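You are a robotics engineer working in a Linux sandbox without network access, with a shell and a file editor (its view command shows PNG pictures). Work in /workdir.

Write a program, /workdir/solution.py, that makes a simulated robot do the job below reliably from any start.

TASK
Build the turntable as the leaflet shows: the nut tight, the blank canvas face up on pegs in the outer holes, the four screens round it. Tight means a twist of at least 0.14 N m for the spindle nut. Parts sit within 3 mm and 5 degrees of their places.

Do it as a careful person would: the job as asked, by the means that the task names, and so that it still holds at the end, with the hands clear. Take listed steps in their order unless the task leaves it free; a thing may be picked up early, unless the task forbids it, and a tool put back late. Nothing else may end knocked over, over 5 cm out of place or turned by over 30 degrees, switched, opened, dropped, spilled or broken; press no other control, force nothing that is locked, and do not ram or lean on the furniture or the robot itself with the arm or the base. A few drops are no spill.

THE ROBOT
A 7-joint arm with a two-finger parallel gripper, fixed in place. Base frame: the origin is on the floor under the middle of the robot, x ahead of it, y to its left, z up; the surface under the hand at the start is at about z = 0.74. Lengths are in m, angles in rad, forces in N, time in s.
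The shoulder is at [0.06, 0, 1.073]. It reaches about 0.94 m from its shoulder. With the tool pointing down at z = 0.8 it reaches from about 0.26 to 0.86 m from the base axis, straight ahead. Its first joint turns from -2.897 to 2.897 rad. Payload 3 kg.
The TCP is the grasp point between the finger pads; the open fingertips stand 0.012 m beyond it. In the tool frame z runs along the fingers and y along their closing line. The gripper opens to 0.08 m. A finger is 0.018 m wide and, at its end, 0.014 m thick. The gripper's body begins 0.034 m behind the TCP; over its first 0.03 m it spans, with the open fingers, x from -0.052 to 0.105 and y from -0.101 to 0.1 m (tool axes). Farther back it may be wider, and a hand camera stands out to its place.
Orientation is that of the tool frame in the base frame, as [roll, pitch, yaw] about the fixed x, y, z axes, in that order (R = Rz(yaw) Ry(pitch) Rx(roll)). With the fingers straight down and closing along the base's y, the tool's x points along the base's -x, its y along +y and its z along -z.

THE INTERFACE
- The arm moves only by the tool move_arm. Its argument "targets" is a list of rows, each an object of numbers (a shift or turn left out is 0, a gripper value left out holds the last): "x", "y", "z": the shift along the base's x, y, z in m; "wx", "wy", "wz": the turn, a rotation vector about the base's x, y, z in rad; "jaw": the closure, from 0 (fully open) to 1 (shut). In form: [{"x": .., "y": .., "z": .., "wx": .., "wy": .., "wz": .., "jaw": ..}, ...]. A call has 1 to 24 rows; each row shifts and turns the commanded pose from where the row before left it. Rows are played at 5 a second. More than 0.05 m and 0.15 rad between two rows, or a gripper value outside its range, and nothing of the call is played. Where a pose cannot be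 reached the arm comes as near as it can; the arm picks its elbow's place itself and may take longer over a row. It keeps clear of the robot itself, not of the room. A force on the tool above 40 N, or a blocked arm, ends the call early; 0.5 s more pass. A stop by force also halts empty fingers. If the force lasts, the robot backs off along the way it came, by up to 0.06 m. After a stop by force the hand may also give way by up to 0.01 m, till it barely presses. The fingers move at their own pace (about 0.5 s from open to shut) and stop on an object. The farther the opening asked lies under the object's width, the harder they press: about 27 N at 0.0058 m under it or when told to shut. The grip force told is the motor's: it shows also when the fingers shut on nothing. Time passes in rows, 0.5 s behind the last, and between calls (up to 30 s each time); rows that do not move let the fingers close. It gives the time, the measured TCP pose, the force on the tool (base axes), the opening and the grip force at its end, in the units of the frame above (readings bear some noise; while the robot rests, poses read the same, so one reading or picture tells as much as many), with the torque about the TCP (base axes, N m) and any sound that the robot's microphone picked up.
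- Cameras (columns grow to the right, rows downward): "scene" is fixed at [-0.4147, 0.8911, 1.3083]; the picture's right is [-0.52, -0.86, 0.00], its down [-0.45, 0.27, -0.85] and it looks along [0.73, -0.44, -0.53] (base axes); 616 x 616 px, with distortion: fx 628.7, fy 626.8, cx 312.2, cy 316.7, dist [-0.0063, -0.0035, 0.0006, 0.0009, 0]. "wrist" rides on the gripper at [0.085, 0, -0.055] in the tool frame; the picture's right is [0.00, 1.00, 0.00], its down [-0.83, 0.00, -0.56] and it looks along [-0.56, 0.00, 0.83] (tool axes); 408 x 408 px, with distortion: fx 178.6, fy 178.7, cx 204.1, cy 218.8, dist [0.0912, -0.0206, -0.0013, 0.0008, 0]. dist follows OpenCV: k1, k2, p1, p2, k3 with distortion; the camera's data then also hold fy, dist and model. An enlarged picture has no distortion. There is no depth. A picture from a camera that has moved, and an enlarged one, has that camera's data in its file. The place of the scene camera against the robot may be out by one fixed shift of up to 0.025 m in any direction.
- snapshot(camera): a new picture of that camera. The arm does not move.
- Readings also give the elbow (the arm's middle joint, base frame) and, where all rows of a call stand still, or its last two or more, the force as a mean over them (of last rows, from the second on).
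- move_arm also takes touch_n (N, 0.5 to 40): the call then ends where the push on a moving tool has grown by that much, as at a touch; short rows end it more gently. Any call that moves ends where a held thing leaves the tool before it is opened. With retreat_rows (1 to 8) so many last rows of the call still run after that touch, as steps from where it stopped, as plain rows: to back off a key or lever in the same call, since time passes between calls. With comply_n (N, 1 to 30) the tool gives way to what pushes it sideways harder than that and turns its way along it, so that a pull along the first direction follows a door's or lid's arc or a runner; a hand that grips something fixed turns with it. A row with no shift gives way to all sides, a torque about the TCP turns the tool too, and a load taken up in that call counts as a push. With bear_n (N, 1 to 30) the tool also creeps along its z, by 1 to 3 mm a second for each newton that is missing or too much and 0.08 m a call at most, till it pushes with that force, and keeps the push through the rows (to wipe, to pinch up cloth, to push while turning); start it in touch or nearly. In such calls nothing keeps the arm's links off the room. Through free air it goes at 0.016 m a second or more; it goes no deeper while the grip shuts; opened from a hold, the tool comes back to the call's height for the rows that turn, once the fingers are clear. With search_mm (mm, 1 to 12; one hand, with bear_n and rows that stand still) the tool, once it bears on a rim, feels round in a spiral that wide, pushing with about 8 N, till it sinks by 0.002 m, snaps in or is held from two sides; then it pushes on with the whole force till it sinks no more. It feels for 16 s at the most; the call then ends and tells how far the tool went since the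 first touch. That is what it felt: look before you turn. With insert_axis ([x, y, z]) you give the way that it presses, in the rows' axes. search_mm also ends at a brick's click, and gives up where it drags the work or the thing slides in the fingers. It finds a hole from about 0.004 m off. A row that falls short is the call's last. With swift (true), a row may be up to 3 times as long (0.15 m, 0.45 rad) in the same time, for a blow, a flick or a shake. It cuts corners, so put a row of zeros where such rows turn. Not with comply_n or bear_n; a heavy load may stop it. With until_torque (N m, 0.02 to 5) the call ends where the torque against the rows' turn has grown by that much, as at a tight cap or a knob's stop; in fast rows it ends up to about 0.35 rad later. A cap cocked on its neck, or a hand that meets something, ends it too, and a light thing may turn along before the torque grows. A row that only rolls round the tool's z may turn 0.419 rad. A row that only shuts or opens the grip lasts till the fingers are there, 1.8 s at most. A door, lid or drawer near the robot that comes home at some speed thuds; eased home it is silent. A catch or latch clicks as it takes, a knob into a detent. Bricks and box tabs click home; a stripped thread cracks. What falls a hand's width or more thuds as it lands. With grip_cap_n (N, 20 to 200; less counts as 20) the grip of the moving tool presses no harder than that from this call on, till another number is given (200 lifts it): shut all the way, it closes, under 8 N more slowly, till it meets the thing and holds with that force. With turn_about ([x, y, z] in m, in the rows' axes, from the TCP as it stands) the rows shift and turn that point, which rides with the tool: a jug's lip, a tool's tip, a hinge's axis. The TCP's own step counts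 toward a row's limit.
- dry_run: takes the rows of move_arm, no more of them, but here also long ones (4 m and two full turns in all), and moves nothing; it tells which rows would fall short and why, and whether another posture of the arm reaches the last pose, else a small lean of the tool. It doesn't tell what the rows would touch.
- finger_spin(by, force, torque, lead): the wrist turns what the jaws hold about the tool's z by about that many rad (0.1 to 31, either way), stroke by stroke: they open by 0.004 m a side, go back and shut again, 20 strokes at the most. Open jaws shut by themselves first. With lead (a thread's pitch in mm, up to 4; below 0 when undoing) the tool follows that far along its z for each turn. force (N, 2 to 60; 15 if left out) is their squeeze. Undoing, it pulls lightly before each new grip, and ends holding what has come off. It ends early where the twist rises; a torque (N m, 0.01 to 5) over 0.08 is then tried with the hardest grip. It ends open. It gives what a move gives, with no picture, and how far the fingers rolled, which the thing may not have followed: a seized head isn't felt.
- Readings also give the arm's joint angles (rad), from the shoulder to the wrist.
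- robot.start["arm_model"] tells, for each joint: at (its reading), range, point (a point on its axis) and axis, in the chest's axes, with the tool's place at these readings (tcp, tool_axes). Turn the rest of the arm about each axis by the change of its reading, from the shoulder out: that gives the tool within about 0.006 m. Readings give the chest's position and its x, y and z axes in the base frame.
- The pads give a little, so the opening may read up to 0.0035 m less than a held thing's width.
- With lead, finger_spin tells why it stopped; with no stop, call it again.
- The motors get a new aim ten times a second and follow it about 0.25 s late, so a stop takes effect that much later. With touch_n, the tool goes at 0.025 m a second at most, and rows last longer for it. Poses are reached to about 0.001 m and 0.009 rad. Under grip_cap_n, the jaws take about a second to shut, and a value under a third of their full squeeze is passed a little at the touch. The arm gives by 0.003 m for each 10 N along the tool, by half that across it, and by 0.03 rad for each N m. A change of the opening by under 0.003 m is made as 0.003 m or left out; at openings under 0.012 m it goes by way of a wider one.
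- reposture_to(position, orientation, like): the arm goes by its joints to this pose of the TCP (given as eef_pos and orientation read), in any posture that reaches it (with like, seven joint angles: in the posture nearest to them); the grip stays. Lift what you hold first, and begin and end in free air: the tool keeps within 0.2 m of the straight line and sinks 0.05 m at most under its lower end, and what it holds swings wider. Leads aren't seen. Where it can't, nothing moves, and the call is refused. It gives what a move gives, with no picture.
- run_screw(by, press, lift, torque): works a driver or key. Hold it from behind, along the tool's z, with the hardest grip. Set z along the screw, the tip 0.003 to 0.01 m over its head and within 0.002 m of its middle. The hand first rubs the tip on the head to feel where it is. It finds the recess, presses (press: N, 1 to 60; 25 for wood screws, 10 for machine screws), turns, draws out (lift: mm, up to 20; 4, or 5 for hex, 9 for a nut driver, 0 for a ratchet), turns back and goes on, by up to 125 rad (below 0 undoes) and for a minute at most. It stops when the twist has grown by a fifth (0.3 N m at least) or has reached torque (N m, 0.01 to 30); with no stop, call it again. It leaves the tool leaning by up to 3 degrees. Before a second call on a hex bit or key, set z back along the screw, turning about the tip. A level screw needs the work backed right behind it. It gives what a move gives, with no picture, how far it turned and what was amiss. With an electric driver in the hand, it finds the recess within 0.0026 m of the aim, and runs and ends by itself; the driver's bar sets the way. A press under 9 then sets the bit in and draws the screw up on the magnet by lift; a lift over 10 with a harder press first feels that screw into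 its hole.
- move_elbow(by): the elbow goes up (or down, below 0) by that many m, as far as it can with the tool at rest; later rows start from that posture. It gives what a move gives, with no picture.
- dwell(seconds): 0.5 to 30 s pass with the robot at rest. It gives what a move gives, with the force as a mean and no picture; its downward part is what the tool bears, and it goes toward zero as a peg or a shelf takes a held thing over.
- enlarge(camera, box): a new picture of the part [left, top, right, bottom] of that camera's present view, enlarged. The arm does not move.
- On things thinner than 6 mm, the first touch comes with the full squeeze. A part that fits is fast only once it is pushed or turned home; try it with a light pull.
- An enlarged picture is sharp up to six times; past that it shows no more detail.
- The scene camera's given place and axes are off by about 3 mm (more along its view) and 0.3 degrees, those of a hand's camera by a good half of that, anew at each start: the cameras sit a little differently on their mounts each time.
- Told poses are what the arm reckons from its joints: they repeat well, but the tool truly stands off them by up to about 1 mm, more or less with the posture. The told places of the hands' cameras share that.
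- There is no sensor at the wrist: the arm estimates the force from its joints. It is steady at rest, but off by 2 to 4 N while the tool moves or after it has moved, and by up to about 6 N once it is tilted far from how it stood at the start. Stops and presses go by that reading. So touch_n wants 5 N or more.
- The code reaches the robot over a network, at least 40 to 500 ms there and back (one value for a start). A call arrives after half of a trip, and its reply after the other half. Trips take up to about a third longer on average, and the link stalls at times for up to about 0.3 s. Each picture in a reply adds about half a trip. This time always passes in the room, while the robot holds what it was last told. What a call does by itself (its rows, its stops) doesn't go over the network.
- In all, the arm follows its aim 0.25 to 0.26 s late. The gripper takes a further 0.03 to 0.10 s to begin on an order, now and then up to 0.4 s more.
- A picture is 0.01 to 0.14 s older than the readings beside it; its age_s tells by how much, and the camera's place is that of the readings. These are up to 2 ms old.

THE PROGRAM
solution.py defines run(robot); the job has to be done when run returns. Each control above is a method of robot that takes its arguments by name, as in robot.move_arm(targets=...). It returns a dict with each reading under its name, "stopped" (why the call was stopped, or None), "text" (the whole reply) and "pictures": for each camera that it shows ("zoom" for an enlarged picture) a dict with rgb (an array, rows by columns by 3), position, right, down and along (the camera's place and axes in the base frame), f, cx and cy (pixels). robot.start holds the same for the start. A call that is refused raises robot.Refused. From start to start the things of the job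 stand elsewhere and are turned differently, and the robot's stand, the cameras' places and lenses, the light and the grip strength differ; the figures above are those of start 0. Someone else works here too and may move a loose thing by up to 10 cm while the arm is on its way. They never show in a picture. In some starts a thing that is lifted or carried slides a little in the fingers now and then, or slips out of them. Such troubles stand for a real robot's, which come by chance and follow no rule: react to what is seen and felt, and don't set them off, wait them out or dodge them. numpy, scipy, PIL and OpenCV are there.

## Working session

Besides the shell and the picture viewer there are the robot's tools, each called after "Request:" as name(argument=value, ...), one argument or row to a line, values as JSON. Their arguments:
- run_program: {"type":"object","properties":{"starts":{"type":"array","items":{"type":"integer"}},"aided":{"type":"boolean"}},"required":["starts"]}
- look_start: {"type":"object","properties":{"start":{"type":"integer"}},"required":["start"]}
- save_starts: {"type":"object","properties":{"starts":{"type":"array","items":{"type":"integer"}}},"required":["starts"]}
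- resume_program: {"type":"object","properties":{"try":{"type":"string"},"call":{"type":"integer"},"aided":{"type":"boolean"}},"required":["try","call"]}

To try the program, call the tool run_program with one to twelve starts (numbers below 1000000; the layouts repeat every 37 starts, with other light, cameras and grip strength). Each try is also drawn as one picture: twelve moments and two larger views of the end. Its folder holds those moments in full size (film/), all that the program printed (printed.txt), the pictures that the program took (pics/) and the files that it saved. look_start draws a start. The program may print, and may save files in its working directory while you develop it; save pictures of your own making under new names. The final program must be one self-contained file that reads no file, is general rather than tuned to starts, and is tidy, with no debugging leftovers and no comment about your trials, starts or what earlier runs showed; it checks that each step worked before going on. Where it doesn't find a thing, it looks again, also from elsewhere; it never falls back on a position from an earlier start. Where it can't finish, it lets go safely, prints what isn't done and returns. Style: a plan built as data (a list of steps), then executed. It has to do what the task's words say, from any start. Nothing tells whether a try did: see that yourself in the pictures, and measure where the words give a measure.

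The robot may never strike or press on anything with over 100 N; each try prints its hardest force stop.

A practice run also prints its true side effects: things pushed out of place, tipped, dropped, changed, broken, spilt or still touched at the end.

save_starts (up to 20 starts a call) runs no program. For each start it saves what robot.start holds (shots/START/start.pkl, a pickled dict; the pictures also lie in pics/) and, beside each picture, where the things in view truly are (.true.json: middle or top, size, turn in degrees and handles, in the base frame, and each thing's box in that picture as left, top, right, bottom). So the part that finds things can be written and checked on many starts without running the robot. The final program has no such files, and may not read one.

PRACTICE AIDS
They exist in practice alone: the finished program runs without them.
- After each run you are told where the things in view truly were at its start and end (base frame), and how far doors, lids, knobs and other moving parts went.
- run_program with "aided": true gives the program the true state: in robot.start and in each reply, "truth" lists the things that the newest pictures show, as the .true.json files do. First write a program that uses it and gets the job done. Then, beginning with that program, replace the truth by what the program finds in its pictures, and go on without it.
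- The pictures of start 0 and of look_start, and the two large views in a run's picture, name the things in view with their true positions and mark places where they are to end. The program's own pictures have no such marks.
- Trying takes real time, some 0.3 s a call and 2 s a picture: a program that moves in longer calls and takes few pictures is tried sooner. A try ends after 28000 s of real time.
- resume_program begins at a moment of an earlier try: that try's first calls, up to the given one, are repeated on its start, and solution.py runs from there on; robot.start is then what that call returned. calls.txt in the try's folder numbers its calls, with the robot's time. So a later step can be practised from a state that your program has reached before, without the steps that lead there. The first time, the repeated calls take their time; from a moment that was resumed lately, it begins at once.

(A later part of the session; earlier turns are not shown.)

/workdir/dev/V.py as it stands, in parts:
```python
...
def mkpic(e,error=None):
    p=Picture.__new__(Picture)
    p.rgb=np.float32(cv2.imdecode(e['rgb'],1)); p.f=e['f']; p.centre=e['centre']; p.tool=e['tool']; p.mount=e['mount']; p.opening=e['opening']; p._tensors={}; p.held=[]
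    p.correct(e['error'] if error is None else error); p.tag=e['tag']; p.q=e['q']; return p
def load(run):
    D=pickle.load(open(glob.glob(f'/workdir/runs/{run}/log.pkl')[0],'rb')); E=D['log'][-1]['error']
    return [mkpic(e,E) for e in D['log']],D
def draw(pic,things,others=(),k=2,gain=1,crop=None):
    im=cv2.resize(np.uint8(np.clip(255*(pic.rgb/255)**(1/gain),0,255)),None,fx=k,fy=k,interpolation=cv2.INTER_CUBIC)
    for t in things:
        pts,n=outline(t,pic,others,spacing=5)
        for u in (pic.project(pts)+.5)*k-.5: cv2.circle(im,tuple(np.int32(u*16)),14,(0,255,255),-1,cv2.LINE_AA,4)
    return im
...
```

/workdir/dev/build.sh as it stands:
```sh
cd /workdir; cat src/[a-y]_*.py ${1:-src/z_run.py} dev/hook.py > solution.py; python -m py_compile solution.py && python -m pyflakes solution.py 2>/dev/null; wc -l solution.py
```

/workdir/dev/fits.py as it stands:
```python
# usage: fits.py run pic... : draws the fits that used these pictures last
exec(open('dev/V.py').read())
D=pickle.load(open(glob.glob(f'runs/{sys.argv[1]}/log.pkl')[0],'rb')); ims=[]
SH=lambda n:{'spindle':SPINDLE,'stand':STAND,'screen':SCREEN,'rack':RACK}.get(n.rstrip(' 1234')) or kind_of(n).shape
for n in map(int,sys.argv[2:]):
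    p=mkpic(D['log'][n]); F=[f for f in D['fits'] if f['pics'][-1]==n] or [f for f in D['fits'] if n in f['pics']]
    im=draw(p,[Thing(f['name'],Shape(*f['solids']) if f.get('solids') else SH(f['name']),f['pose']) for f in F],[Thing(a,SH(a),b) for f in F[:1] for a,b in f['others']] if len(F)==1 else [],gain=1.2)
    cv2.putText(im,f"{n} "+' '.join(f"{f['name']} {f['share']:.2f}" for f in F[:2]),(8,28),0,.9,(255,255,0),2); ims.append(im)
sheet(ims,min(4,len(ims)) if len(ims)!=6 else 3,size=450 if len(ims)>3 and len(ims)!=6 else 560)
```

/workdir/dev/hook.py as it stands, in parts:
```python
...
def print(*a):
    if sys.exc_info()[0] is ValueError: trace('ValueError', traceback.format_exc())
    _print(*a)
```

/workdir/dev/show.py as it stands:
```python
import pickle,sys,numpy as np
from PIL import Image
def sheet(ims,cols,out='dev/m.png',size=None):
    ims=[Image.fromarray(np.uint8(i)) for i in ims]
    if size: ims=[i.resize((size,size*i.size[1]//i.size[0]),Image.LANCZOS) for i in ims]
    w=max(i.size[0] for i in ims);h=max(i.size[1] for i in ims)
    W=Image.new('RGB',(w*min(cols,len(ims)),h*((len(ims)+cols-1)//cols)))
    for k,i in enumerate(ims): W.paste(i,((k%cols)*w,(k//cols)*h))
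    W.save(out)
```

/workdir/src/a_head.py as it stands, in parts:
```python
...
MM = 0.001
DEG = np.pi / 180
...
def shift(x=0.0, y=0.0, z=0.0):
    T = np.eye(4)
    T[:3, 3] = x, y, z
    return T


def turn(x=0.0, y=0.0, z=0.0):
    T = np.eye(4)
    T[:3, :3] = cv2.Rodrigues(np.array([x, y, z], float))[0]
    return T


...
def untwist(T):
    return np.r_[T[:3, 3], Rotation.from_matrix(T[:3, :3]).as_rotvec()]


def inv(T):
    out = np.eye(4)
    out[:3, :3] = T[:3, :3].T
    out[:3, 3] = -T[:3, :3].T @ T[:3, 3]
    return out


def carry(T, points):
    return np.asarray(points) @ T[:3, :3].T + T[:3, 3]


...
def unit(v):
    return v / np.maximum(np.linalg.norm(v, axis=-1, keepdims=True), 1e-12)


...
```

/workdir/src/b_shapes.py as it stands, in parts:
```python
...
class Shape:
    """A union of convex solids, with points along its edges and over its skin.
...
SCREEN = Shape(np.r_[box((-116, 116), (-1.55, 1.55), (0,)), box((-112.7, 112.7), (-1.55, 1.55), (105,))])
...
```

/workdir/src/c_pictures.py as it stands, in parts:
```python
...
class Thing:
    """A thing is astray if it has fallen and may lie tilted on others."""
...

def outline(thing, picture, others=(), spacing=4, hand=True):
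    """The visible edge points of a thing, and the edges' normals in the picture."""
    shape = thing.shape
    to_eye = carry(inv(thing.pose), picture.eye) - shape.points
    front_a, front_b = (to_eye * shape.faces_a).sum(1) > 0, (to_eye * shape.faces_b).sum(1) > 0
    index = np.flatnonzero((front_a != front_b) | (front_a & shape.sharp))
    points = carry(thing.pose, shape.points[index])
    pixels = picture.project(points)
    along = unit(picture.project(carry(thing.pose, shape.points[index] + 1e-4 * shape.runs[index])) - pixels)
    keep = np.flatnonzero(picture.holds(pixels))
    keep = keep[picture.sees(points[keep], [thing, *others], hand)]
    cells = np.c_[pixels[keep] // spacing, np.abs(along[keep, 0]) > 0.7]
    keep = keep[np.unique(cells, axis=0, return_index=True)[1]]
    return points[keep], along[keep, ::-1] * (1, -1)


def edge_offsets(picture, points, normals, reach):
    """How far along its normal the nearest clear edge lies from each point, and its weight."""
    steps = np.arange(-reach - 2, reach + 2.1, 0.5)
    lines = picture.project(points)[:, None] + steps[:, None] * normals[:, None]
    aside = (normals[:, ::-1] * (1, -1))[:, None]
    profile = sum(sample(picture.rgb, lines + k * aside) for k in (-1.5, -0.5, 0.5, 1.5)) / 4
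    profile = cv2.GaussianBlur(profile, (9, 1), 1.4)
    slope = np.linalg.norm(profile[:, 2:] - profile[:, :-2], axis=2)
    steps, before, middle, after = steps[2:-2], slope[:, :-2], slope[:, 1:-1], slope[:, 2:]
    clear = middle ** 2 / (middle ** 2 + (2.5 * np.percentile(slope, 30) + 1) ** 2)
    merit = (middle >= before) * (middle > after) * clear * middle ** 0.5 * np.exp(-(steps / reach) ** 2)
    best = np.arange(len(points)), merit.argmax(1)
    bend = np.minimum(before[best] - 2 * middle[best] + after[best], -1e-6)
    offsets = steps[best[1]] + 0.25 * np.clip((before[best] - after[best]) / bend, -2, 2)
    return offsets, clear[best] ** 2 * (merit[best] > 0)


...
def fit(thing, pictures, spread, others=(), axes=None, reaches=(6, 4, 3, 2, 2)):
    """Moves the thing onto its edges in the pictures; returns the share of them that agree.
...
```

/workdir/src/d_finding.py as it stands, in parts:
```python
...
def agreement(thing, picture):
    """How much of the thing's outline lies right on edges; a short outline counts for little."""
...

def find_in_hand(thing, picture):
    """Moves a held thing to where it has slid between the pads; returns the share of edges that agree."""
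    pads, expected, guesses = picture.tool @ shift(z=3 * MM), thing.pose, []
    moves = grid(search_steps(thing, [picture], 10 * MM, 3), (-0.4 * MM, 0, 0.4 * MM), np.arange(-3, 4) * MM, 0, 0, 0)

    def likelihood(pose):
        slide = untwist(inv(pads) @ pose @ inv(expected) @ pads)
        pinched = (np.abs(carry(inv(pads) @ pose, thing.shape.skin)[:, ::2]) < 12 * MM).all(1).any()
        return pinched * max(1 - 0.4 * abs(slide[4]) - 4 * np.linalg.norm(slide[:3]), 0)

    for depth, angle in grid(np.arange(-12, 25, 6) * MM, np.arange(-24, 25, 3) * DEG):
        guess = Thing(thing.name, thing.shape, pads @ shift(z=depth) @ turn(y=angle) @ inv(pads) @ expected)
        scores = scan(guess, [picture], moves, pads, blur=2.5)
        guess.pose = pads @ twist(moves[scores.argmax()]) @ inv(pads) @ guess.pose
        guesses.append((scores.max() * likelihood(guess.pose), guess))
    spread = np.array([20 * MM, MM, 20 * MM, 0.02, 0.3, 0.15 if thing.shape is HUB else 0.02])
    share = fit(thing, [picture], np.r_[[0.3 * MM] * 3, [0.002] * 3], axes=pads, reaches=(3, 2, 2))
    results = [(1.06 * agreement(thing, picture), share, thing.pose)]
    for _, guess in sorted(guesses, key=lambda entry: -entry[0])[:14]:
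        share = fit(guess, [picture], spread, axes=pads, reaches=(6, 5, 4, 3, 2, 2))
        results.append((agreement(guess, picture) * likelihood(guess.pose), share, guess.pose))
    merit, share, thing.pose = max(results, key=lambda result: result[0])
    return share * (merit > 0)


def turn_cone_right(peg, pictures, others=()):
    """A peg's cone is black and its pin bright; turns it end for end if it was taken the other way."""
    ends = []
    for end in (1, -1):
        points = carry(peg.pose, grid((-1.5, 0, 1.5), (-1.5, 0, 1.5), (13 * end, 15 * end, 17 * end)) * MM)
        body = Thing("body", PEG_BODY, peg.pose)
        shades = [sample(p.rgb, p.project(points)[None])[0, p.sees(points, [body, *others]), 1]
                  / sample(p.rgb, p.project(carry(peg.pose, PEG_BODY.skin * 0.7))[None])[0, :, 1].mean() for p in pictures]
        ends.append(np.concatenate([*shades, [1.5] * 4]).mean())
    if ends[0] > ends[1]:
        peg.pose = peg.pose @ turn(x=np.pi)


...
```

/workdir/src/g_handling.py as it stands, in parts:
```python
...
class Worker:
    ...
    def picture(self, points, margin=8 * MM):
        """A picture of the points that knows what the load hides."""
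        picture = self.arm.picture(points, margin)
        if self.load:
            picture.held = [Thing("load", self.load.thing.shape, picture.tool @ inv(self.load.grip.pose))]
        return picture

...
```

```bash
cd /workdir && grep -A14 -B3 "left the tool" runs/029_start59/trace.txt | cut -c1-200; cat runs/029_start59/printed.txt; echo; grep -B3 -A12 "979.3" runs/025_start20/trace.txt | cut -c1-180
```

```text
 833.7 c524 sight rack p156 sh 0.68 d [ 0.2 -0.1 -0.5] [ 0.  0. -0.] at [0.0626 0.7121 0.7455] | true-est [-12.6  12.9  41.5] tilt 1
 836.2 c526 sight rack p157 sh 0.67 d [-0.2  0.1 -0.3] [0. 0. 0.] at [0.0624 0.7121 0.7457] | true-est [-12.4  12.9  41.3] tilt 1
 836.2 c526 sight rack p157 sh 0.66 d [ 0.1 -0.1 -0.4] [ 0.  0. -0.] at [0.0625 0.7121 0.7456] | true-est [-12.5  12.9  41.4] tilt 1
 847.9 c535     move_arm {'stopped': 'stopped in row 5: the held thing left the tool; the commande'} tcp [0.019  0.6906 0.8709] F [1.0, -0.9, -1.5] w 0.0
 847.9 c535 !! take the screen 3 has left the fingers
 867.8 c569 follow p167 by -0.0 off base -0.5 err 0.1
 867.8 c569 look_over_table leaflet[0.552 0.578] holder[0.649 0.28 ] stand[0.179 0.595] rack[0.062 0.712] screen 3[0.051 0.723] screen 4[0.029 0.746]
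 879.5 c573 sight rack p182 sh 0.69 d [ 0.1 -0.  -0.6] [-0.  0.  0.] at [0.0626 0.7122 0.7454] | true-est [-14.6   6.8  41.6] tilt 2
 881.3 c575 sight rack p183 sh 0.69 d [-0.  -0.1 -0.5] [-0.  0.  0.] at [0.0626 0.7121 0.7455] | true-est [-14.6   6.9  41.5] tilt 2
 881.3 c575 sight rack p183 sh 0.68 d [ 0.   0.  -0.6] [-0. -0.  0.] at [0.0626 0.7121 0.7454] | true-est [-14.6   6.9  41.6] tilt 2
 888.8 c581 see_load screen 3 p184 sh 0.86 d [ 6.7  0.  18.3] [-0.1 -0.  -0. ] at [0.0461 0.7178 0.7571] | true-est [-0.1  1.2  0.4] tilt 0
 891.4 c582     move_arm {'stopped': 'stopped in row 5: the force on the tool changed by as much a'} tcp [0.0178 0.6901 0.8595] F [1.3, -0.5, 2.1] w 0.0019
 891.4 c582 lower left -0.1
 895.3 c585 !! take the screen 3 slid in the fingers
 915.1 c619 follow p186 by -0.0 off base -0.5 err 0.1
 915.1 c619 look_over_table leaflet[0.552 0.578] holder[0.649 0.28 ] stand[0.179 0.595] rack[0.063 0.712] screen 3[0.046 0.718] screen 4[0.029 0.746]
 929.3 c624 sight rack p209 sh 0.68 d [ 0.1  0.  -0.3] [ 0. -0. -0.] at [0.0626 0.7122 0.7457] | true-est [-16.6   5.8  41.3] tilt 1
 931.8 c626 sight rack p210 sh 0.69 d [-0.2 -0.  -0.5] [ 0.  0. -0.] at [0.0625 0.712  0.7455] | true-est [-16.5   6.   41.5] tilt 1
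screen 3 in its slots: the screen 3 has left the fingers
screen 3 in its slots: the screen 3 slid in the fingers

 974.4 c204     reposture_to {'stops so far': '1, the hardest at 40 N'} tcp [0.5735 0.0909 1.0946] F [-1.0, 0.7, 1.4] w 0.0029
 976.7 c205     reposture_to {'stops so far': '1, the hardest at 40 N'} tcp [0.3914 0.4585 0.9789] F [-1.7, 0.3, 0.8] w 0.0029
 978.1 c206     move_arm {'stops so far': '1, the hardest at 40 N'} tcp [0.3925 0.4576 0.9495] F [-1.5, 0.0, 1.1] w 0.0029
 979.3 c207     move_arm {'stops so far': '1, the hardest at 40 N'} tcp [0.3919 0.4581 0.94  ] F [0.0, -0.3, 1.3] w 0.0029
 979.3 c208 see_load screen 2 p50 sh 0.66 d [-29.    0.1  73.5] [-0.3  1.1  0.1] at [0.3397 0.5094 0.7712] | true-est [-10.3 -50.4 -19.7] tilt 0
 979.3 c210 aim base p52 sh 0.69 d [-0.6  0.4  0.3] [-0. -0.  0.] at [0.2711 0.4035 0.7408] | true-est [0.9 0.5 2.7] tilt 0
 982.6 c211     move_arm {'stops so far': '1, the hardest at 40 N'} tcp [0.412 0.436 0.982] F [-1.3, 1.2, 0.1] w 0.0029
 983.7 c212     move_arm {'stops so far': '1, the hardest at 40 N'} tcp [0.413  0.4364 0.9815] F [-1.7, 1.2, -0.3] w 0.0029
 983.7 c213 see_load screen 2 p53 sh 0.75 d [-6.3 -0.4 13.7] [-0.3  4.9  0.1] at [0.3634 0.4856 0.7955] | true-est [-31.7 -28.7 -43.9] tilt 0
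 983.7 c215 aim base p55 sh 0.62 d [ 0.   0.  -0.1] [-0. -0. -0.] at [0.2711 0.4035 0.7405] | true-est [0.9 0.5 3. ] tilt 0
 986.9 c216     move_arm {'stops so far': '1, the hardest at 40 N'} tcp [0.4181 0.4303 0.9879] F [-1.8, 0.3, 0.9] w 0.0029
 988.0 c217     move_arm {'stops so far': '1, the hardest at 40 N'} tcp [0.4183 0.4304 0.9876] F [-1.2, -0.4, 0.9] w 0.0029
 989.1 c218     move_arm {'stops so far': '1, the hardest at 40 N'} tcp [0.4183 0.4302 0.9884] F [-1.5, -0.6, 0.3] w 0.0029
 992.9 c219     move_arm {'stops so far': '1, the hardest at 40 N'} tcp [0.418  0.4302 0.9327] F [-0.2, -0.5, 1.1] w 0.0029
 992.9 c219 lower left -2.4
 994.3 c220     move_arm {'stops so far': '1, the hardest at 40 N'} tcp [0.418  0.4303 0.9329] F [-0.2, -0.5, 1.9] w 0.011
 995.8 c221     move_arm {'stops so far': '1, the hardest at 40 N'} tcp [0.4183 0.4302 0.9531] F [-0.2, -0.7, 1.2] w 0.011
 997.2 c222     move_arm {'stops so far': '1, the hardest at 40 N'} tcp [0.4179 0.4299 0.9877] F [-1.8, -0.9, 1.0] w 0.011
```

```bash
cd /workdir && sh dev/build.sh && python -c "import solution" && cat dev/sumrun.py && python dev/sumrun.py 032 | cut -c1-170 | grep -v "follow p" | head -90
```

```text
2026 solution.py
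# usage: sumrun.py NNN : notable lines of each try
import glob,sys,re
for d in sorted(glob.glob(f'/workdir/runs/{sys.argv[1]}*')):
    print('==',d.split('/')[-1]); n=0
    for l in open(d+'/trace.txt'):
        m=re.search(r'c\d+ (\w+) ([a-z 0-9]+) p\d+ sh ([\d.]+) d \[(.*?)\] \[(.*?)\]',l); show=False
        if m:
            t=[abs(float(x)) for x in m[4].split()]; r=[abs(float(x)) for x in m[5].split()]
            n+=m[1]=='see_load'
            show=float(m[3])<.36 or (m[1]=='see_load' and (max(t)>1.8 or max(r)>1.5)) or (m[1] in('aim','sits') and (max(t)>2.5 or max(r)>2.5) and m[2]!='canvas') or max(t)>6
            l=re.sub(r' at \[.*?\]','',l)
        elif ' follow p' in l: show=max(abs(float(x)) for x in re.findall(r'(?:by|base|err) (-?[\d.]+)',l))>2.4
        elif 'lower left' in l: show=float(l.split()[-1])>1.8
        elif 'stopped' in l: show='changed by as much' not in l and 'torque asked' not in l; l=l.replace("move_arm {'stopped': ",'')
        elif '!!' in l or 'Error' in l or 'cpu' in l or 'move_aside' in l: show=True
        if show: print(re.sub(r' +',' ',l.strip())[:150])
== 032_start43
704.5 c386 see_load canvas p128 sh 0.72 d [ -2.4 0.1 -10.1] [-0.2 2.7 -0.1] | true-est [ 0.5 -0.5 0.5] tilt 21
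826.1 c465 see_load screen 1 p144 sh 0.69 d [ 0.6 -0. -1.9] [-0.2 -0.5 -0.1] | true-est [ 0.4 -0.2 -2. ] tilt 0
850.3 c480 lower left 2.0
902.4 c516 lower left 2.1
1021.0 c602 cpu 107.19380330999999
== 032_start51
71.7 c71 aim spindle p37 sh 0.56 d [-2.7 0.9 0.3] [ 0. -0. -0.]
164.2 c144 lower left 23.4
270.5 c220 sits collar p78 sh 0.50 d [-0.5 -0.8 2.8] [ 0.1 -0.3 0. ] | true-est [ 0.3 -0.1 -3.3] tilt 0
303.2 c249 lower left 2.4
326.9 c256 see_load nut p89 sh 0.60 d [1.9 0. 0.1] [-0.2 -0.6 0. ] | true-est [-0.4 0.4 -0.4] tilt 1
334.8 c264 lower left 1.9
518.3 c292 'stopped in row 3: the held thing left the tool; the commande'} tcp [0.5925 0.4582 0.829 ] F [1.2, 1.5, -3.7] w 0.0
518.3 c292 !! travel the hand was stopped in row 3: the held thing left the tool; the commanded pose is now the measured one
746.9 c464 see_load peg 3 p160 sh 0.62 d [-0. 0. -0.2] [-0.2 -3.5 0.2] | true-est [-1.1 -0.1 0.6] tilt 3
792.1 c496 see_load canvas p168 sh 0.87 d [-2.5 0.2 -7.1] [-0.1 2.3 -0.1] | true-est [-0.9 -0.7 0.6] tilt 21
904.1 c584 aim base p187 sh 0.43 d [-1.4 4. -0. ] [ 0. -0. 0.2] | true-est [ 0.8 -2.3 3.5] tilt 0
914.1 c593 lower left 45.2
918.7 c594 'stopped in row 3: it sank and bears again, or is held from t', 'the tool went since the first touch': [-0.0007, 0.0001, -0.0434]} tcp [0.3
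1060.2 c713 cpu 128.190271801
== 032_start63
46.5 c50 check_neighbours peg 1 p32 sh 0.42 d [-4.7 -7.7 -0. ] [-0. 0. -0.] | true-est [ 2.7 7.6 -0.6] tilt 0
138.2 c119 check_neighbours peg 1 p50 sh 0.78 d [ 3.7 7.5 -0.1] [ 0. -0. 0.] | true-est [-1. 0.1 -0.5] tilt 0
208.4 c175 lower left 15.9
234.2 c182 sits orange arm p67 sh 0.67 d [-0.3 -0.2 0.3] [ 0.2 0.1 -3.7] | true-est [ 0.2 -0.6 -0.3] tilt 0
289.1 c222 sight nut p78 sh 0.34 d [-0.5 1.8 -0. ] [-0. 0. 0.] | true-est [-0.4 -0.7 0.9] tilt 0
720.5 c409 see_load canvas p129 sh 0.78 d [-3.7 0.2 -9.7] [-0. 2.7 -0.1] | true-est [ 1.4 -1.6 0. ] tilt 21
939.2 c568 sits screen 3 p172 sh 0.61 d [ 1.1 2.6 -0.5] [ 1. -0.7 0. ] | true-est [-0.8 -2.3 1. ] tilt 0
995.4 c611 sits screen 1 p184 sh 0.69 d [-1.1 2.7 1.8] [ 1.2 1. -0.1] | true-est [ 0.7 -2.4 -1.3] tilt 0
995.4 c614 cpu 112.79170038800001
== 032_start64
227.5 c191 'stopped in row 3: the held thing left the tool; the commande'} tcp [0.8678 0.1874 0.8149] F [-0.9, -0.9, -1.6] w 0.0
227.5 c191 !! travel the hand was stopped in row 3: the held thing left the tool; the commanded pose is now the measured one
564.2 c354 see_load peg 4 p134 sh 0.81 d [1.4 0. 1.9] [ 0.1 0.2 -0.2] | true-est [0.2 0.9 0.2] tilt 1
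711.1 c449 see_load canvas p159 sh 0.86 d [-2.6 0.1 -2.4] [-0.2 1.7 -0.1] | true-est [ 0.5 -0.1 0.1] tilt 21
986.5 c662 cpu 120.039224711
== 032_start65
79.0 c71 see_load slide ring p36 sh 0.78 d [0.2 0.1 5.4] [-0. 0.2 -0. ] | true-est [ 0.7 -0.3 -0.5] tilt 1
566.9 c309 aim yellow arm p103 sh 0.78 d [ 2.7 -2. 0.1] [ 0. -0. 0.1] | true-est [ 0.1 0. -0.1] tilt 0
714.9 c402 see_load canvas p126 sh 0.79 d [-3.3 0.2 -6.2] [-0. 1.9 -0.1] | true-est [ 0.4 -0.5 0.4] tilt 21
999.9 c608 cpu 115.385766386
== 032_start66
248.7 c176 lower left 6.4
368.0 c247 lower left 1.9
786.4 c403 see_load canvas p128 sh 0.82 d [-2.6 0.1 -4. ] [-0.1 2.2 -0.1] | true-est [0.4 0.3 0.5] tilt 21
1105.4 c613 cpu 105.67219216100001
== 032_start70
623.9 c407 see_load canvas p128 sh 0.87 d [-2.1 0.2 -4.7] [-0.1 2. -0.1] | true-est [ 0.6 -0.6 0.8] tilt 21
749.0 c512 lower left 48.5
753.9 c513 'stopped in row 3: it sank and bears again, or is held from t', 'the tool went since the first touch': [0.0012, 0.0009, -0.0469]} tcp [0.35
759.3 c518 sits screen 1 p151 sh 0.76 d [ 3. 1.3 -0.3] [-0.2 -0.3 -0. ] | true-est [-0. 1.2 0.8] tilt 0
781.6 c538 aim base p157 sh 0.81 d [ 4.9 -0.4 0.5] [0. 0. 0.1] | true-est [-0.6 0.7 3. ] tilt 0
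885.5 c628 cpu 99.82590902999999
== 032_start71
57.4 c53 sight slide ring p34 sh 0.09 d [ 2.2 -0.5 -0.1] [-0. 0. -0.] | true-est [ 41.2 -74.9 0.1] tilt 0
57.4 c53 !! take the slide ring is not where it was
304.4 c226 lower left 7.1
308.9 c227 'stopped in row 3: it sank and bears again, or is held from t', 'the tool went since the first touch': [0.0004, -0.0005, -0.007]} tcp [0.35
407.6 c294 lower left 2.3
413.4 c295 'stopped in row 3: it sank and bears again, or is held from t', 'the tool went since the first touch': [0.0, 0.0, -0.0001]} tcp [0.3209 0.4
787.0 c431 aim orange arm p154 sh 0.71 d [ 2.9 -1.9 0.2] [-0. -0. -0.] | true-est [ 0.4 -0. -0.2] tilt 0
837.5 c461 see_load canvas p161 sh 0.86 d [-1.5 0.1 -6.8] [-0.1 1.9 -0.1] | true-est [ 0.4 0.3 -0.1] tilt 21
1093.0 c640 cpu 124.83982246
== 032_start72
50.5 c60 see_load slide ring p35 sh 0.73 d [-2.1 0.1 -0. ] [0.3 0.1 0.1] | true-est [0.9 0.6 0.2] tilt 0
56.2 c65 aim spindle p37 sh 0.56 d [ 2.9 -1.6 0.2] [-0. 0. 0.]
216.7 c197 sight collar p70 sh 0.03 d [ 1.6 1.9 -0. ] [-0. 0. -0.] | true-est [61.7 -6. -0.5] tilt 0
216.7 c197 !! take the collar is not where it was
333.5 c305 lower left 1.9
755.4 c487 see_load canvas p159 sh 0.83 d [-1.5 0.2 -7.7] [-0. 2.1 -0.1] | true-est [0.8 0.4 0.1] tilt 21
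1011.0 c697 cpu 125.965970368
== 032_start73
239.9 c179 lower left 16.7
243.5 c180 'stopped in row 3: it sank and bears again, or is held from t', 'the tool went since the first touch': [0.0004, -0.001, -0.0169]} tcp [0.36
334.3 c247 lower left 1.9
744.2 c407 see_load canvas p128 sh 0.84 d [-1.8 0.2 -6.8] [ 0.1 1.7 -0.1] | true-est [ 0.2 -0.8 0.7] tilt 21
1051.2 c622 cpu 108.736267775
== 032_start74
789.5 c428 see_load canvas p131 sh 0.86 d [-3.3 0.1 -9.3] [-0.2 2.5 -0.2] | true-est [ 0.6 -0.8 0.9] tilt 21
914.8 c512 see_load screen 1 p148 sh 0.77 d [-0.7 0.1 -3. ] [ 0.6 -3.2 -0.2] | true-est [ 1.8 -2.9 -5.7] tilt 0
928.6 c524 lower left 49.0
933.5 c525 'stopped in row 3: it sank and bears again, or is held from t', 'the tool went since the first touch': [-0.0028, 0.004, -0.0101]} tcp [0.48
939.9 c530 see_load screen 1 p154 sh 0.80 d [ 0.4 -0.1 1.4] [-0.2 6.7 0.2] | true-est [ 0.9 -2.9 -2.6] tilt 8
954.9 c541 lower left 2.2
979.0 c558 see_load screen 2 p163 sh 0.70 d [ 0.2 0.1 -2.2] [-0. -0.5 -0.1] | true-est [ 1.3 0.2 -2.5] tilt 0
1001.3 c572 lower left 2.5
1096.3 c637 lower left 1.9
1107.4 c648 sits screen 2 p193 sh 0.72 d [0.1 2.9 1.6] [ 1.2 0.8 -0.1] | true-est [ 1.1 -0.7 -1.1] tilt 0
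1107.4 c650 cpu 125.12658445400001
```

```bash
cd /workdir && grep -E "see_load screen" runs/032_start74/trace.txt | cut -c1-170 && python dev/fits.py 032_start74 145 148 151 154 160 163
```

```text
 907.1 c507 see_load screen 1 p147 sh 0.69 d [-0.1 -0.1 -0.1] [-0.1  0.  -0. ] at [0.096  0.6807 0.7757] | true-est [ 0.  -1.5 -0.2] tilt 0
 914.8 c512 see_load screen 1 p148 sh 0.77 d [-0.7  0.1 -3. ] [ 0.6 -3.2 -0.2] at [0.4536 0.549  0.8533] | true-est [ 1.8 -2.9 -5.7] tilt 0
 918.4 c516 see_load screen 1 p151 sh 0.80 d [-0. -0. -0.] [0. 0. 0.] at [0.4581 0.5443 0.818 ] | true-est [ 2.3 -3.4 -5.5] tilt 4
 939.9 c530 see_load screen 1 p154 sh 0.80 d [ 0.4 -0.1  1.4] [-0.2  6.7  0.2] at [0.4654 0.5356 0.8415] | true-est [ 0.9 -2.9 -2.6] tilt 8
 943.4 c534 see_load screen 1 p157 sh 0.81 d [-0. -0. -0.] [-0.  0. -0.] at [0.4579 0.5435 0.8177] | true-est [ 1.4 -2.7 -3.2] tilt 2
 979.0 c558 see_load screen 2 p163 sh 0.70 d [ 0.2  0.1 -2.2] [-0.  -0.5 -0.1] at [0.0733 0.701  0.779 ] | true-est [ 1.3  0.2 -2.5] tilt 0
 988.7 c563 see_load screen 2 p164 sh 0.90 d [-0. -0. -0.] [0. 0. 0.] at [0.2827 0.5468 0.8481] | true-est [ 1.3  0.2 -2.6] tilt 1
 992.2 c567 see_load screen 2 p167 sh 0.88 d [-0. -0. -0.] [0. 0. 0.] at [0.2815 0.5466 0.8184] | true-est [ 0.5 -0.6 -2.9] tilt 1
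1028.4 c593 see_load screen 3 p173 sh 0.74 d [-0.3 -0.1 -0.2] [-0.   0.1 -0.1] at [0.0499 0.7236 0.7753] | true-est [1.3 0.2 0.2] tilt 0
1038.9 c598 see_load screen 3 p174 sh 0.73 d [-0.1  0.  -0.1] [0. 0. 0.] at [0.4548 0.3693 0.8476] | true-est [ 0.9 -0.2 -0.1] tilt 0
1042.4 c602 see_load screen 3 p177 sh 0.80 d [ 0. -0. -0.] [ 0. -0.  0.] at [0.4549 0.3682 0.8179] | true-est [ 0.3 -0.  -0.4] tilt 0
1070.3 c621 see_load screen 4 p183 sh 0.74 d [-0.4 -0.1 -0.2] [ 0.   0.1 -0. ] at [0.0274 0.746  0.7762] | true-est [0.4 0.1 0.3] tilt 0
1083.8 c628 see_load screen 4 p184 sh 0.83 d [ 0.2  0.1 -1.5] [ 0.  -0.4 -0.1] at [0.279  0.3721 0.8494] | true-est [ 0.1 -0.7 -1.9] tilt 0
1087.3 c632 see_load screen 4 p187 sh 0.82 d [ 0. -0.  0.] [ 0. -0.  0.] at [0.28   0.3713 0.8181] | true-est [ 0.1 -0.1 -1.6] tilt 0
```

View /workdir/dev/m.png

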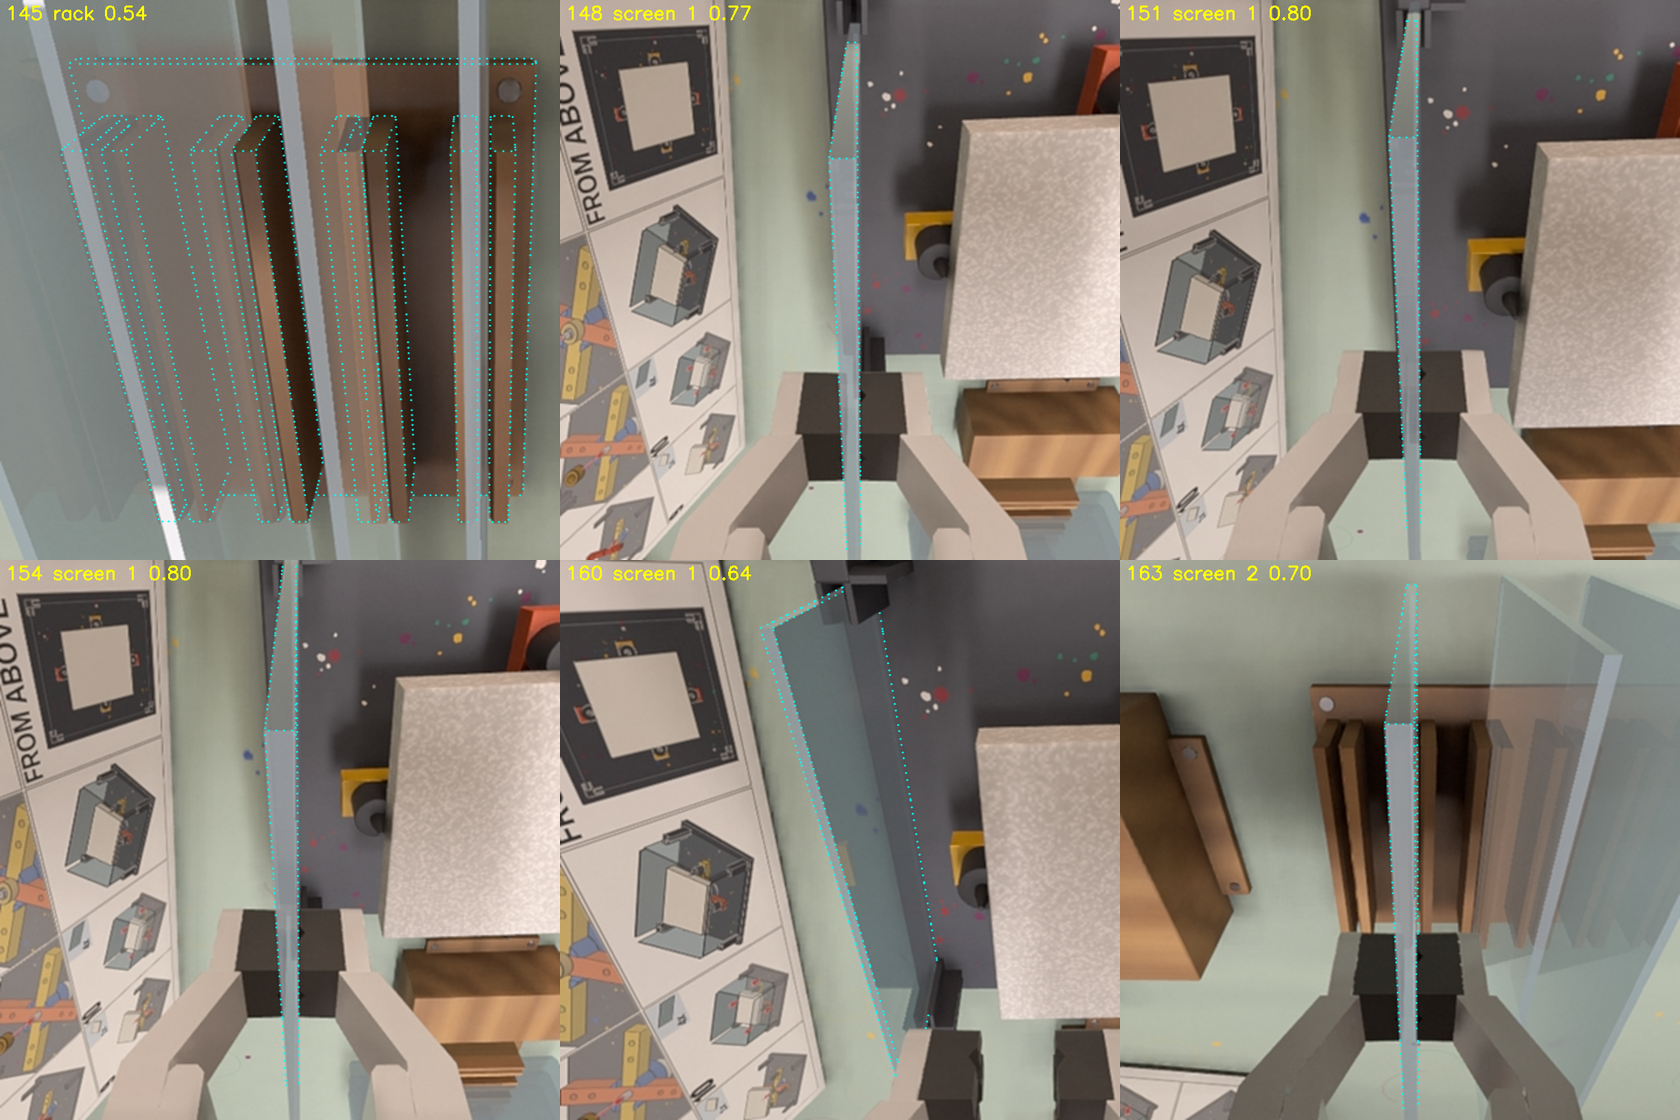

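```bash
cd /workdir && cat > /tmp/mk_scr.py <<'E'
exec(open('dev/V.py').read())
out=[]
for f in sorted(glob.glob('runs/032_*/log.pkl')+glob.glob('runs/029_*/log.pkl')):
    D=pickle.load(open(f,'rb'))
    for x in D['fits']:
        if x['who']=='see_load' and x['name'].startswith('screen'):
            e=D['log'][x['pics'][-1]]; c=carry(x['pose'],(0,0,.0525)); t=min(e['truth'],key=lambda t:np.linalg.norm(c-t['centre']))
            out.append(dict(run=f.split('/')[1],n=x['pics'][-1],e={k:v for k,v in e.items() if k!='truth'},pose=x['pose'],ref=x['ref'],t=t,name=x['name']))
pickle.dump(out,open('/tmp/scr.pkl','wb')); print(len(out),out[0]['t'])
E
python /tmp/mk_scr.py; ls -la /tmp/scr.pkl
cat > dev/t_scr2.py <<'E'
exec(open('dev/V.py').read())
exec(open(sys.argv[1]).read())
C=pickle.load(open('/tmp/scr.pkl','rb')); first={}; res={}
rng=np.random.default_rng(0)
for i,c in enumerate(C):
    p=mkpic(c['e']); key=c['run'],c['name']
    if key not in first: first[key]=inv(p.tool)@c['ref']
    true=p.tool@first[key]; d=carry(inv(true),c['t']['centre'])-(0,0,.0525)
    if abs(d[2])>1.3e-3 or abs(d[0])>2e-3 or i%int(sys.argv[2])!=int(sys.argv[3]): continue
    pads=p.tool@shift(z=3*MM)
    for mode,S in dict(none=turn(x=rng.uniform(-.5,.5)*DEG),x=shift(rng.choice([-1,1])*rng.uniform(3,8)*MM),z=shift(z=rng.uniform(3,7)*MM),pitch=turn(y=rng.choice([-1,1])*rng.uniform(3,9)*DEG)).items():
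        t=Thing('screen 1',SH,pads@inv(S)@inv(pads)@true); t0=time.time(); sh=find_in_hand(t,p)
        e=carry(inv(true)@t.pose,[(-.116,0,0),(.116,0,0)])-[(-.116,0,0),(.116,0,0)]
        res.setdefault(mode,[]).append((*np.abs(e).max(0)*1e3,sh,time.time()-t0,i))
for m,v in res.items():
    v=np.array(v); print(m,len(v),'med',np.median(v,0)[:5].round(1),'p90',np.percentile(v,90,0)[:3].round(1),'max',v.max(0)[:3].round(1),'minsh',v[:,3].min().round(2),'bad',[int(r[5]) for r in v if r[0]>3 or r[1]>2.5 or r[2]>7])
E
echo "SH=SCREEN" > /tmp/v0.py
cat > /tmp/v1.py <<'E'
import inspect
src=open('src/d_finding.py').read(); src=src[src.index('def find_in_hand'):src.index('def turn_cone_right')]
exec(src.replace("np.r_[[0.3 * MM] * 3, [0.002] * 3]","np.array([0.3 * MM, MM, 0.3 * MM, 0.02, 0.002, 0.02])"))
SH=Shape(*SCREEN.solids,pitch=.9*MM,telling=lambda p:(np.abs(p[:,0])>.108)&(np.abs(p[:,2]-.0525)>.042))
E
(OMP_NUM_THREADS=1 timeout 560 python dev/t_scr2.py /tmp/v0.py 4 0 > /tmp/a.txt 2>&1 &  OMP_NUM_THREADS=1 timeout 560 python dev/t_scr2.py /tmp/v1.py 4 0 > /tmp/b.txt 2>&1; wait); cat /tmp/a.txt /tmp/b.txt
```

```text
182 {'name': 'splash screen', 'centre': [0.026, 0.679, 0.828], 'size': [0.232, 0.003, 0.105], 'yaw': 45.0, 'tilt': 0, 'foot_top_z': [0.775, 0.881]}
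-rw-r--r-- 1 agent agent 43994105 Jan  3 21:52 /tmp/scr.pkl
none 45 med [0.2 0.2 0.3 0.9 0.5] p90 [0.6 0.5 1.5] max [1.2 0.7 4.4] minsh 0.67 bad []
x 45 med [0.4 0.2 1.2 0.9 0.5] p90 [0.8 0.4 2.2] max [1.2 0.5 4.5] minsh 0.68 bad []
z 45 med [0.4 0.2 1.3 0.9 0.5] p90 [0.8 0.4 2.2] max [1.7 0.6 4.1] minsh 0.69 bad []
pitch 45 med [0.4 0.2 1.3 0.9 0.5] p90 [0.8 0.4 2.4] max [1.2 0.6 4.5] minsh 0.69 bad []
none 45 med [0.2 0.5 0.3 0.9 0.3] p90 [1.  1.  5.8] max [29.6  1.5 25.6] minsh 0.74 bad [16, 104, 148, 152, 156]
x 45 med [0.5 0.1 1.6 0.9 0.3] p90 [ 4.   0.8 14.4] max [12.7  0.8 18.7] minsh 0.69 bad [0, 4, 12, 16, 24, 28, 44, 56, 88, 92, 132, 144, 148, 156, 172]
z 45 med [0.6 0.1 2.2 0.9 0.3] p90 [ 5.2  0.6 14.6] max [12.7  0.8 23.5] minsh 0.69 bad [0, 4, 16, 24, 56, 60, 64, 68, 76, 88, 92, 132, 148, 152, 156, 172, 180]
pitch 45 med [1.6 0.1 7.1 0.9 0.3] p90 [ 9.   0.7 19.5] max [24.5  0.9 35.1] minsh 0.73 bad [0, 4, 8, 12, 16, 24, 28, 36, 40, 56, 64, 80, 88, 92, 96, 100, 116, 128, 136, 140, 144, 148, 152, 156, 172, 180]
```

```bash
cd /workdir && sed 's/^SH=.*/SH=SCREEN/' /tmp/v1.py > /tmp/v2.py && sed 's/^SH=.*/SH=Shape(*SCREEN.solids,pitch=1.2*MM,telling=lambda p:p[:,0]<0.0)/' /tmp/v1.py > /tmp/v3.py
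(OMP_NUM_THREADS=1 timeout 570 python dev/t_scr2.py /tmp/v2.py 1 0 > /tmp/a.txt 2>&1 &  OMP_NUM_THREADS=1 timeout 570 python dev/t_scr2.py /tmp/v3.py 1 0 > /tmp/b.txt 2>&1; wait); cat /tmp/a.txt /tmp/b.txt
```

```text
none 178 med [0.1 0.2 0.1 0.9 0.5] p90 [0.3 0.5 0.4] max [ 6.6  1.3 11.7] minsh 0.67 bad [157, 158]
x 178 med [0.4 0.2 1.1 0.9 0.5] p90 [0.9 0.4 2.3] max [ 7.9  1.2 11.8] minsh 0.67 bad [69, 157, 158]
z 178 med [0.4 0.2 1.1 0.9 0.5] p90 [0.9 0.4 2.4] max [ 6.5  1.2 12.1] minsh 0.67 bad [157, 158]
pitch 178 med [0.4 0.2 1.1 0.9 0.5] p90 [1.  0.4 2.3] max [ 9.   1.2 12.4] minsh 0.67 bad [157, 158, 167]
none 178 med [0.1 0.2 0.2 0.9 0.7] p90 [0.5 0.5 2.1] max [ 6.5  1.2 12.7] minsh 0.68 bad [157, 158, 167, 168, 169]
x 178 med [0.4 0.2 1.1 0.9 0.6] p90 [1.  0.4 2.4] max [ 6.5  1.2 12.6] minsh 0.68 bad [157, 158, 167, 168, 169]
z 178 med [0.4 0.2 1.1 0.9 0.7] p90 [1.  0.4 2.5] max [ 6.5  1.2 12.7] minsh 0.68 bad [157, 158, 167, 168, 169]
pitch 178 med [0.4 0.2 1.2 0.9 0.7] p90 [1.  0.4 2.4] max [ 6.5  1.2 12.7] minsh 0.69 bad [157, 158, 167, 168, 169]
```

```bash
cd /workdir && cat > /tmp/t157.py <<'E'
exec(open('dev/V.py').read())
C=pickle.load(open('/tmp/scr.pkl','rb')); ims=[]
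for i,j in ((157,156),(167,167)):
    c=C[i]; p=mkpic(c['e']); true=p.tool@inv(C[j]['e']['tool'])@C[j]['ref']; pads=p.tool@shift(z=3*MM); print(c['run'],c['n'],c['t'],p.opening)
    T=[Thing('s',SCREEN,true),Thing('s',SCREEN,true),Thing('s',SCREEN,c['pose'])]
    fit(T[1],[p],np.array([.3*MM,MM,.3*MM,.02,.002,.02]),axes=pads,reaches=(6,5,4,3,2,2))
    for t in T:
        print(agreement(t,p),untwist(inv(pads)@t.pose@inv(true)@pads)*[1e3,1e3,1e3,57,57,57]); ims.append(draw(p,[t],k=3)[:,520:760])
cv2.imwrite('dev/m.png',np.hstack(ims)[...,::-1])
E
python /tmp/t157.py
```

```text
032_start74 148 {'name': 'splash screen', 'centre': [0.457, 0.543, 0.9], 'size': [0.232, 0.003, 0.105], 'yaw': -47.0, 'tilt': 0, 'foot_top_z': [0.847, 0.953]} 0.003
0.3870615306418716 [ 0. -0. -0. -0. -0.  0.]
0.38004858641708505 [-0.16   -0.1589 -0.0538  0.2255  0.0299  0.0284]
0.4435331861467187 [-1.0114 -0.005  -3.1496  0.5559 -3.1127 -0.199 ]
032_start74 183 {'name': 'splash screen', 'centre': [0.028, 0.746, 0.829], 'size': [0.232, 0.003, 0.105], 'yaw': 45.0, 'tilt': 0, 'foot_top_z': [0.776, 0.881]} 0.003
0.3358618991731696 [ 0.  0. -0.  0.  0. -0.]
0.35607168346779605 [-0.3779 -0.1343 -0.1729  0.1608  0.0897 -0.0531]
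0.3660039816337676 [-0.3513 -0.0797 -0.2156  0.0107  0.0918 -0.0443]
```

View /workdir/dev/m.png

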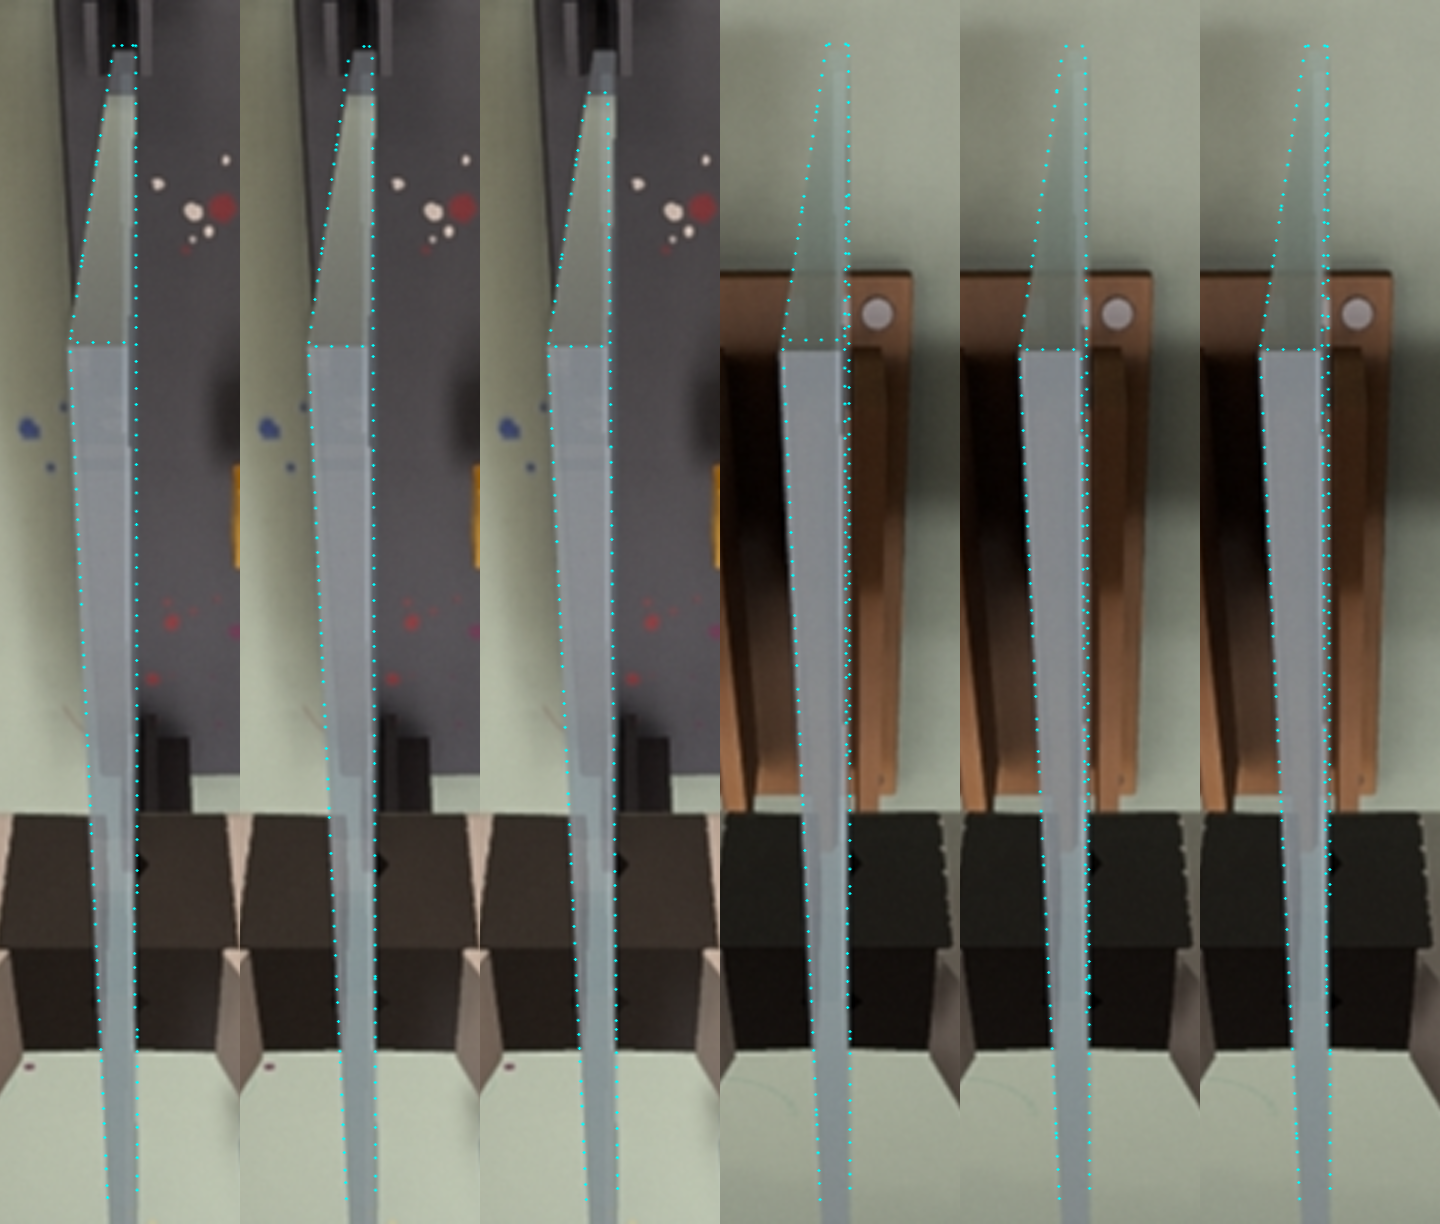

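```bash
cd /workdir && cat > /tmp/v4.py <<'E'
src=open('src/d_finding.py').read(); src=src[src.index('def find_in_hand'):src.index('def turn_cone_right')]
exec(src.replace("np.r_[[0.3 * MM] * 3, [0.002] * 3]","np.array([0.3 * MM, MM, 0.3 * MM, 0.02, 0.002, 0.02])"))
src=open('src/c_pictures.py').read(); src=src[src.index('def outline'):src.index('def edge_offsets')]
exec(src.replace("carry(inv(thing.pose), picture.eye) - shape.points","unit(carry(inv(thing.pose), picture.eye) - shape.points)").replace(".sum(1) > 0",".sum(1) > 0.02"))
SH=Shape(SCREEN.corners*(1,1.5/1.55,1))
E
sed 's/> 0.02/> 0.008/' /tmp/v4.py > /tmp/v5.py
(OMP_NUM_THREADS=1 timeout 570 python dev/t_scr2.py /tmp/v4.py 1 0 > /tmp/a.txt 2>&1 &  OMP_NUM_THREADS=1 timeout 570 python dev/t_scr2.py /tmp/v5.py 1 0 > /tmp/b.txt 2>&1; wait); cat /tmp/a.txt /tmp/b.txt
```

```text
none 178 med [0.2 0.2 3.2 0.9 0.5] p90 [0.7 0.5 4.5] max [2.3 1.  9.5] minsh 0.67 bad [161]
x 178 med [0.3 0.2 3.4 0.9 0.5] p90 [0.8 0.4 4.4] max [2.6 0.7 9.5] minsh 0.67 bad [161]
z 178 med [0.3 0.2 3.4 0.9 0.5] p90 [0.8 0.4 4.4] max [2.3 0.7 7.5] minsh 0.67 bad [162]
pitch 178 med [0.4 0.2 3.4 0.9 0.5] p90 [1.  0.4 4.7] max [ 8.7  0.6 14.6] minsh 0.67 bad [10, 11, 69, 161, 162, 167]
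none 178 med [0.2 0.2 3.2 0.9 0.5] p90 [0.7 0.5 4.5] max [2.3 1.  9.5] minsh 0.67 bad [161]
x 178 med [0.3 0.2 3.4 0.9 0.5] p90 [0.8 0.4 4.4] max [2.6 0.7 9.5] minsh 0.67 bad [161]
z 178 med [0.3 0.2 3.4 0.9 0.5] p90 [0.8 0.4 4.4] max [2.3 0.7 7.5] minsh 0.67 bad [162]
pitch 178 med [0.4 0.2 3.4 0.9 0.5] p90 [1.  0.4 4.7] max [ 8.7  0.6 14.6] minsh 0.67 bad [10, 11, 69, 161, 162, 167]
```

```bash
cd /workdir && sed 's/1.5\/1.55/1.575\/1.55/' /tmp/v4.py > /tmp/v5.py
(OMP_NUM_THREADS=1 timeout 570 python dev/t_scr2.py /tmp/v5.py 2 0 > /tmp/a.txt 2>&1 &  OMP_NUM_THREADS=1 timeout 570 python dev/t_scr2.py /tmp/v5.py 2 1 > /tmp/b.txt 2>&1; wait); cat /tmp/a.txt /tmp/b.txt
```

```text
none 89 med [0.1 0.2 0.1 0.9 0.5] p90 [0.5 0.5 0.7] max [1.3 0.8 2.3] minsh 0.67 bad []
x 89 med [0.4 0.2 0.8 0.9 0.5] p90 [0.9 0.4 1.9] max [1.9 0.6 4.1] minsh 0.68 bad []
z 89 med [0.4 0.2 0.9 0.9 0.5] p90 [0.9 0.4 1.8] max [2.1 0.6 4.5] minsh 0.68 bad []
pitch 89 med [0.4 0.2 0.8 0.9 0.5] p90 [1.  0.5 1.8] max [2.9 0.6 6.7] minsh 0.68 bad []
none 89 med [0.1 0.2 0.1 0.9 0.5] p90 [0.3 0.5 0.3] max [1.3 1.3 2. ] minsh 0.67 bad []
x 89 med [0.5 0.2 0.8 0.9 0.5] p90 [0.9 0.4 1.7] max [4.6 0.6 6.7] minsh 0.67 bad [69]
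z 89 med [0.5 0.2 0.8 0.9 0.5] p90 [0.9 0.4 1.7] max [3.8 0.7 6.7] minsh 0.67 bad [167]
pitch 89 med [0.5 0.2 0.8 0.9 0.5] p90 [0.9 0.4 1.9] max [6.  0.6 6.7] minsh 0.68 bad [167]
```

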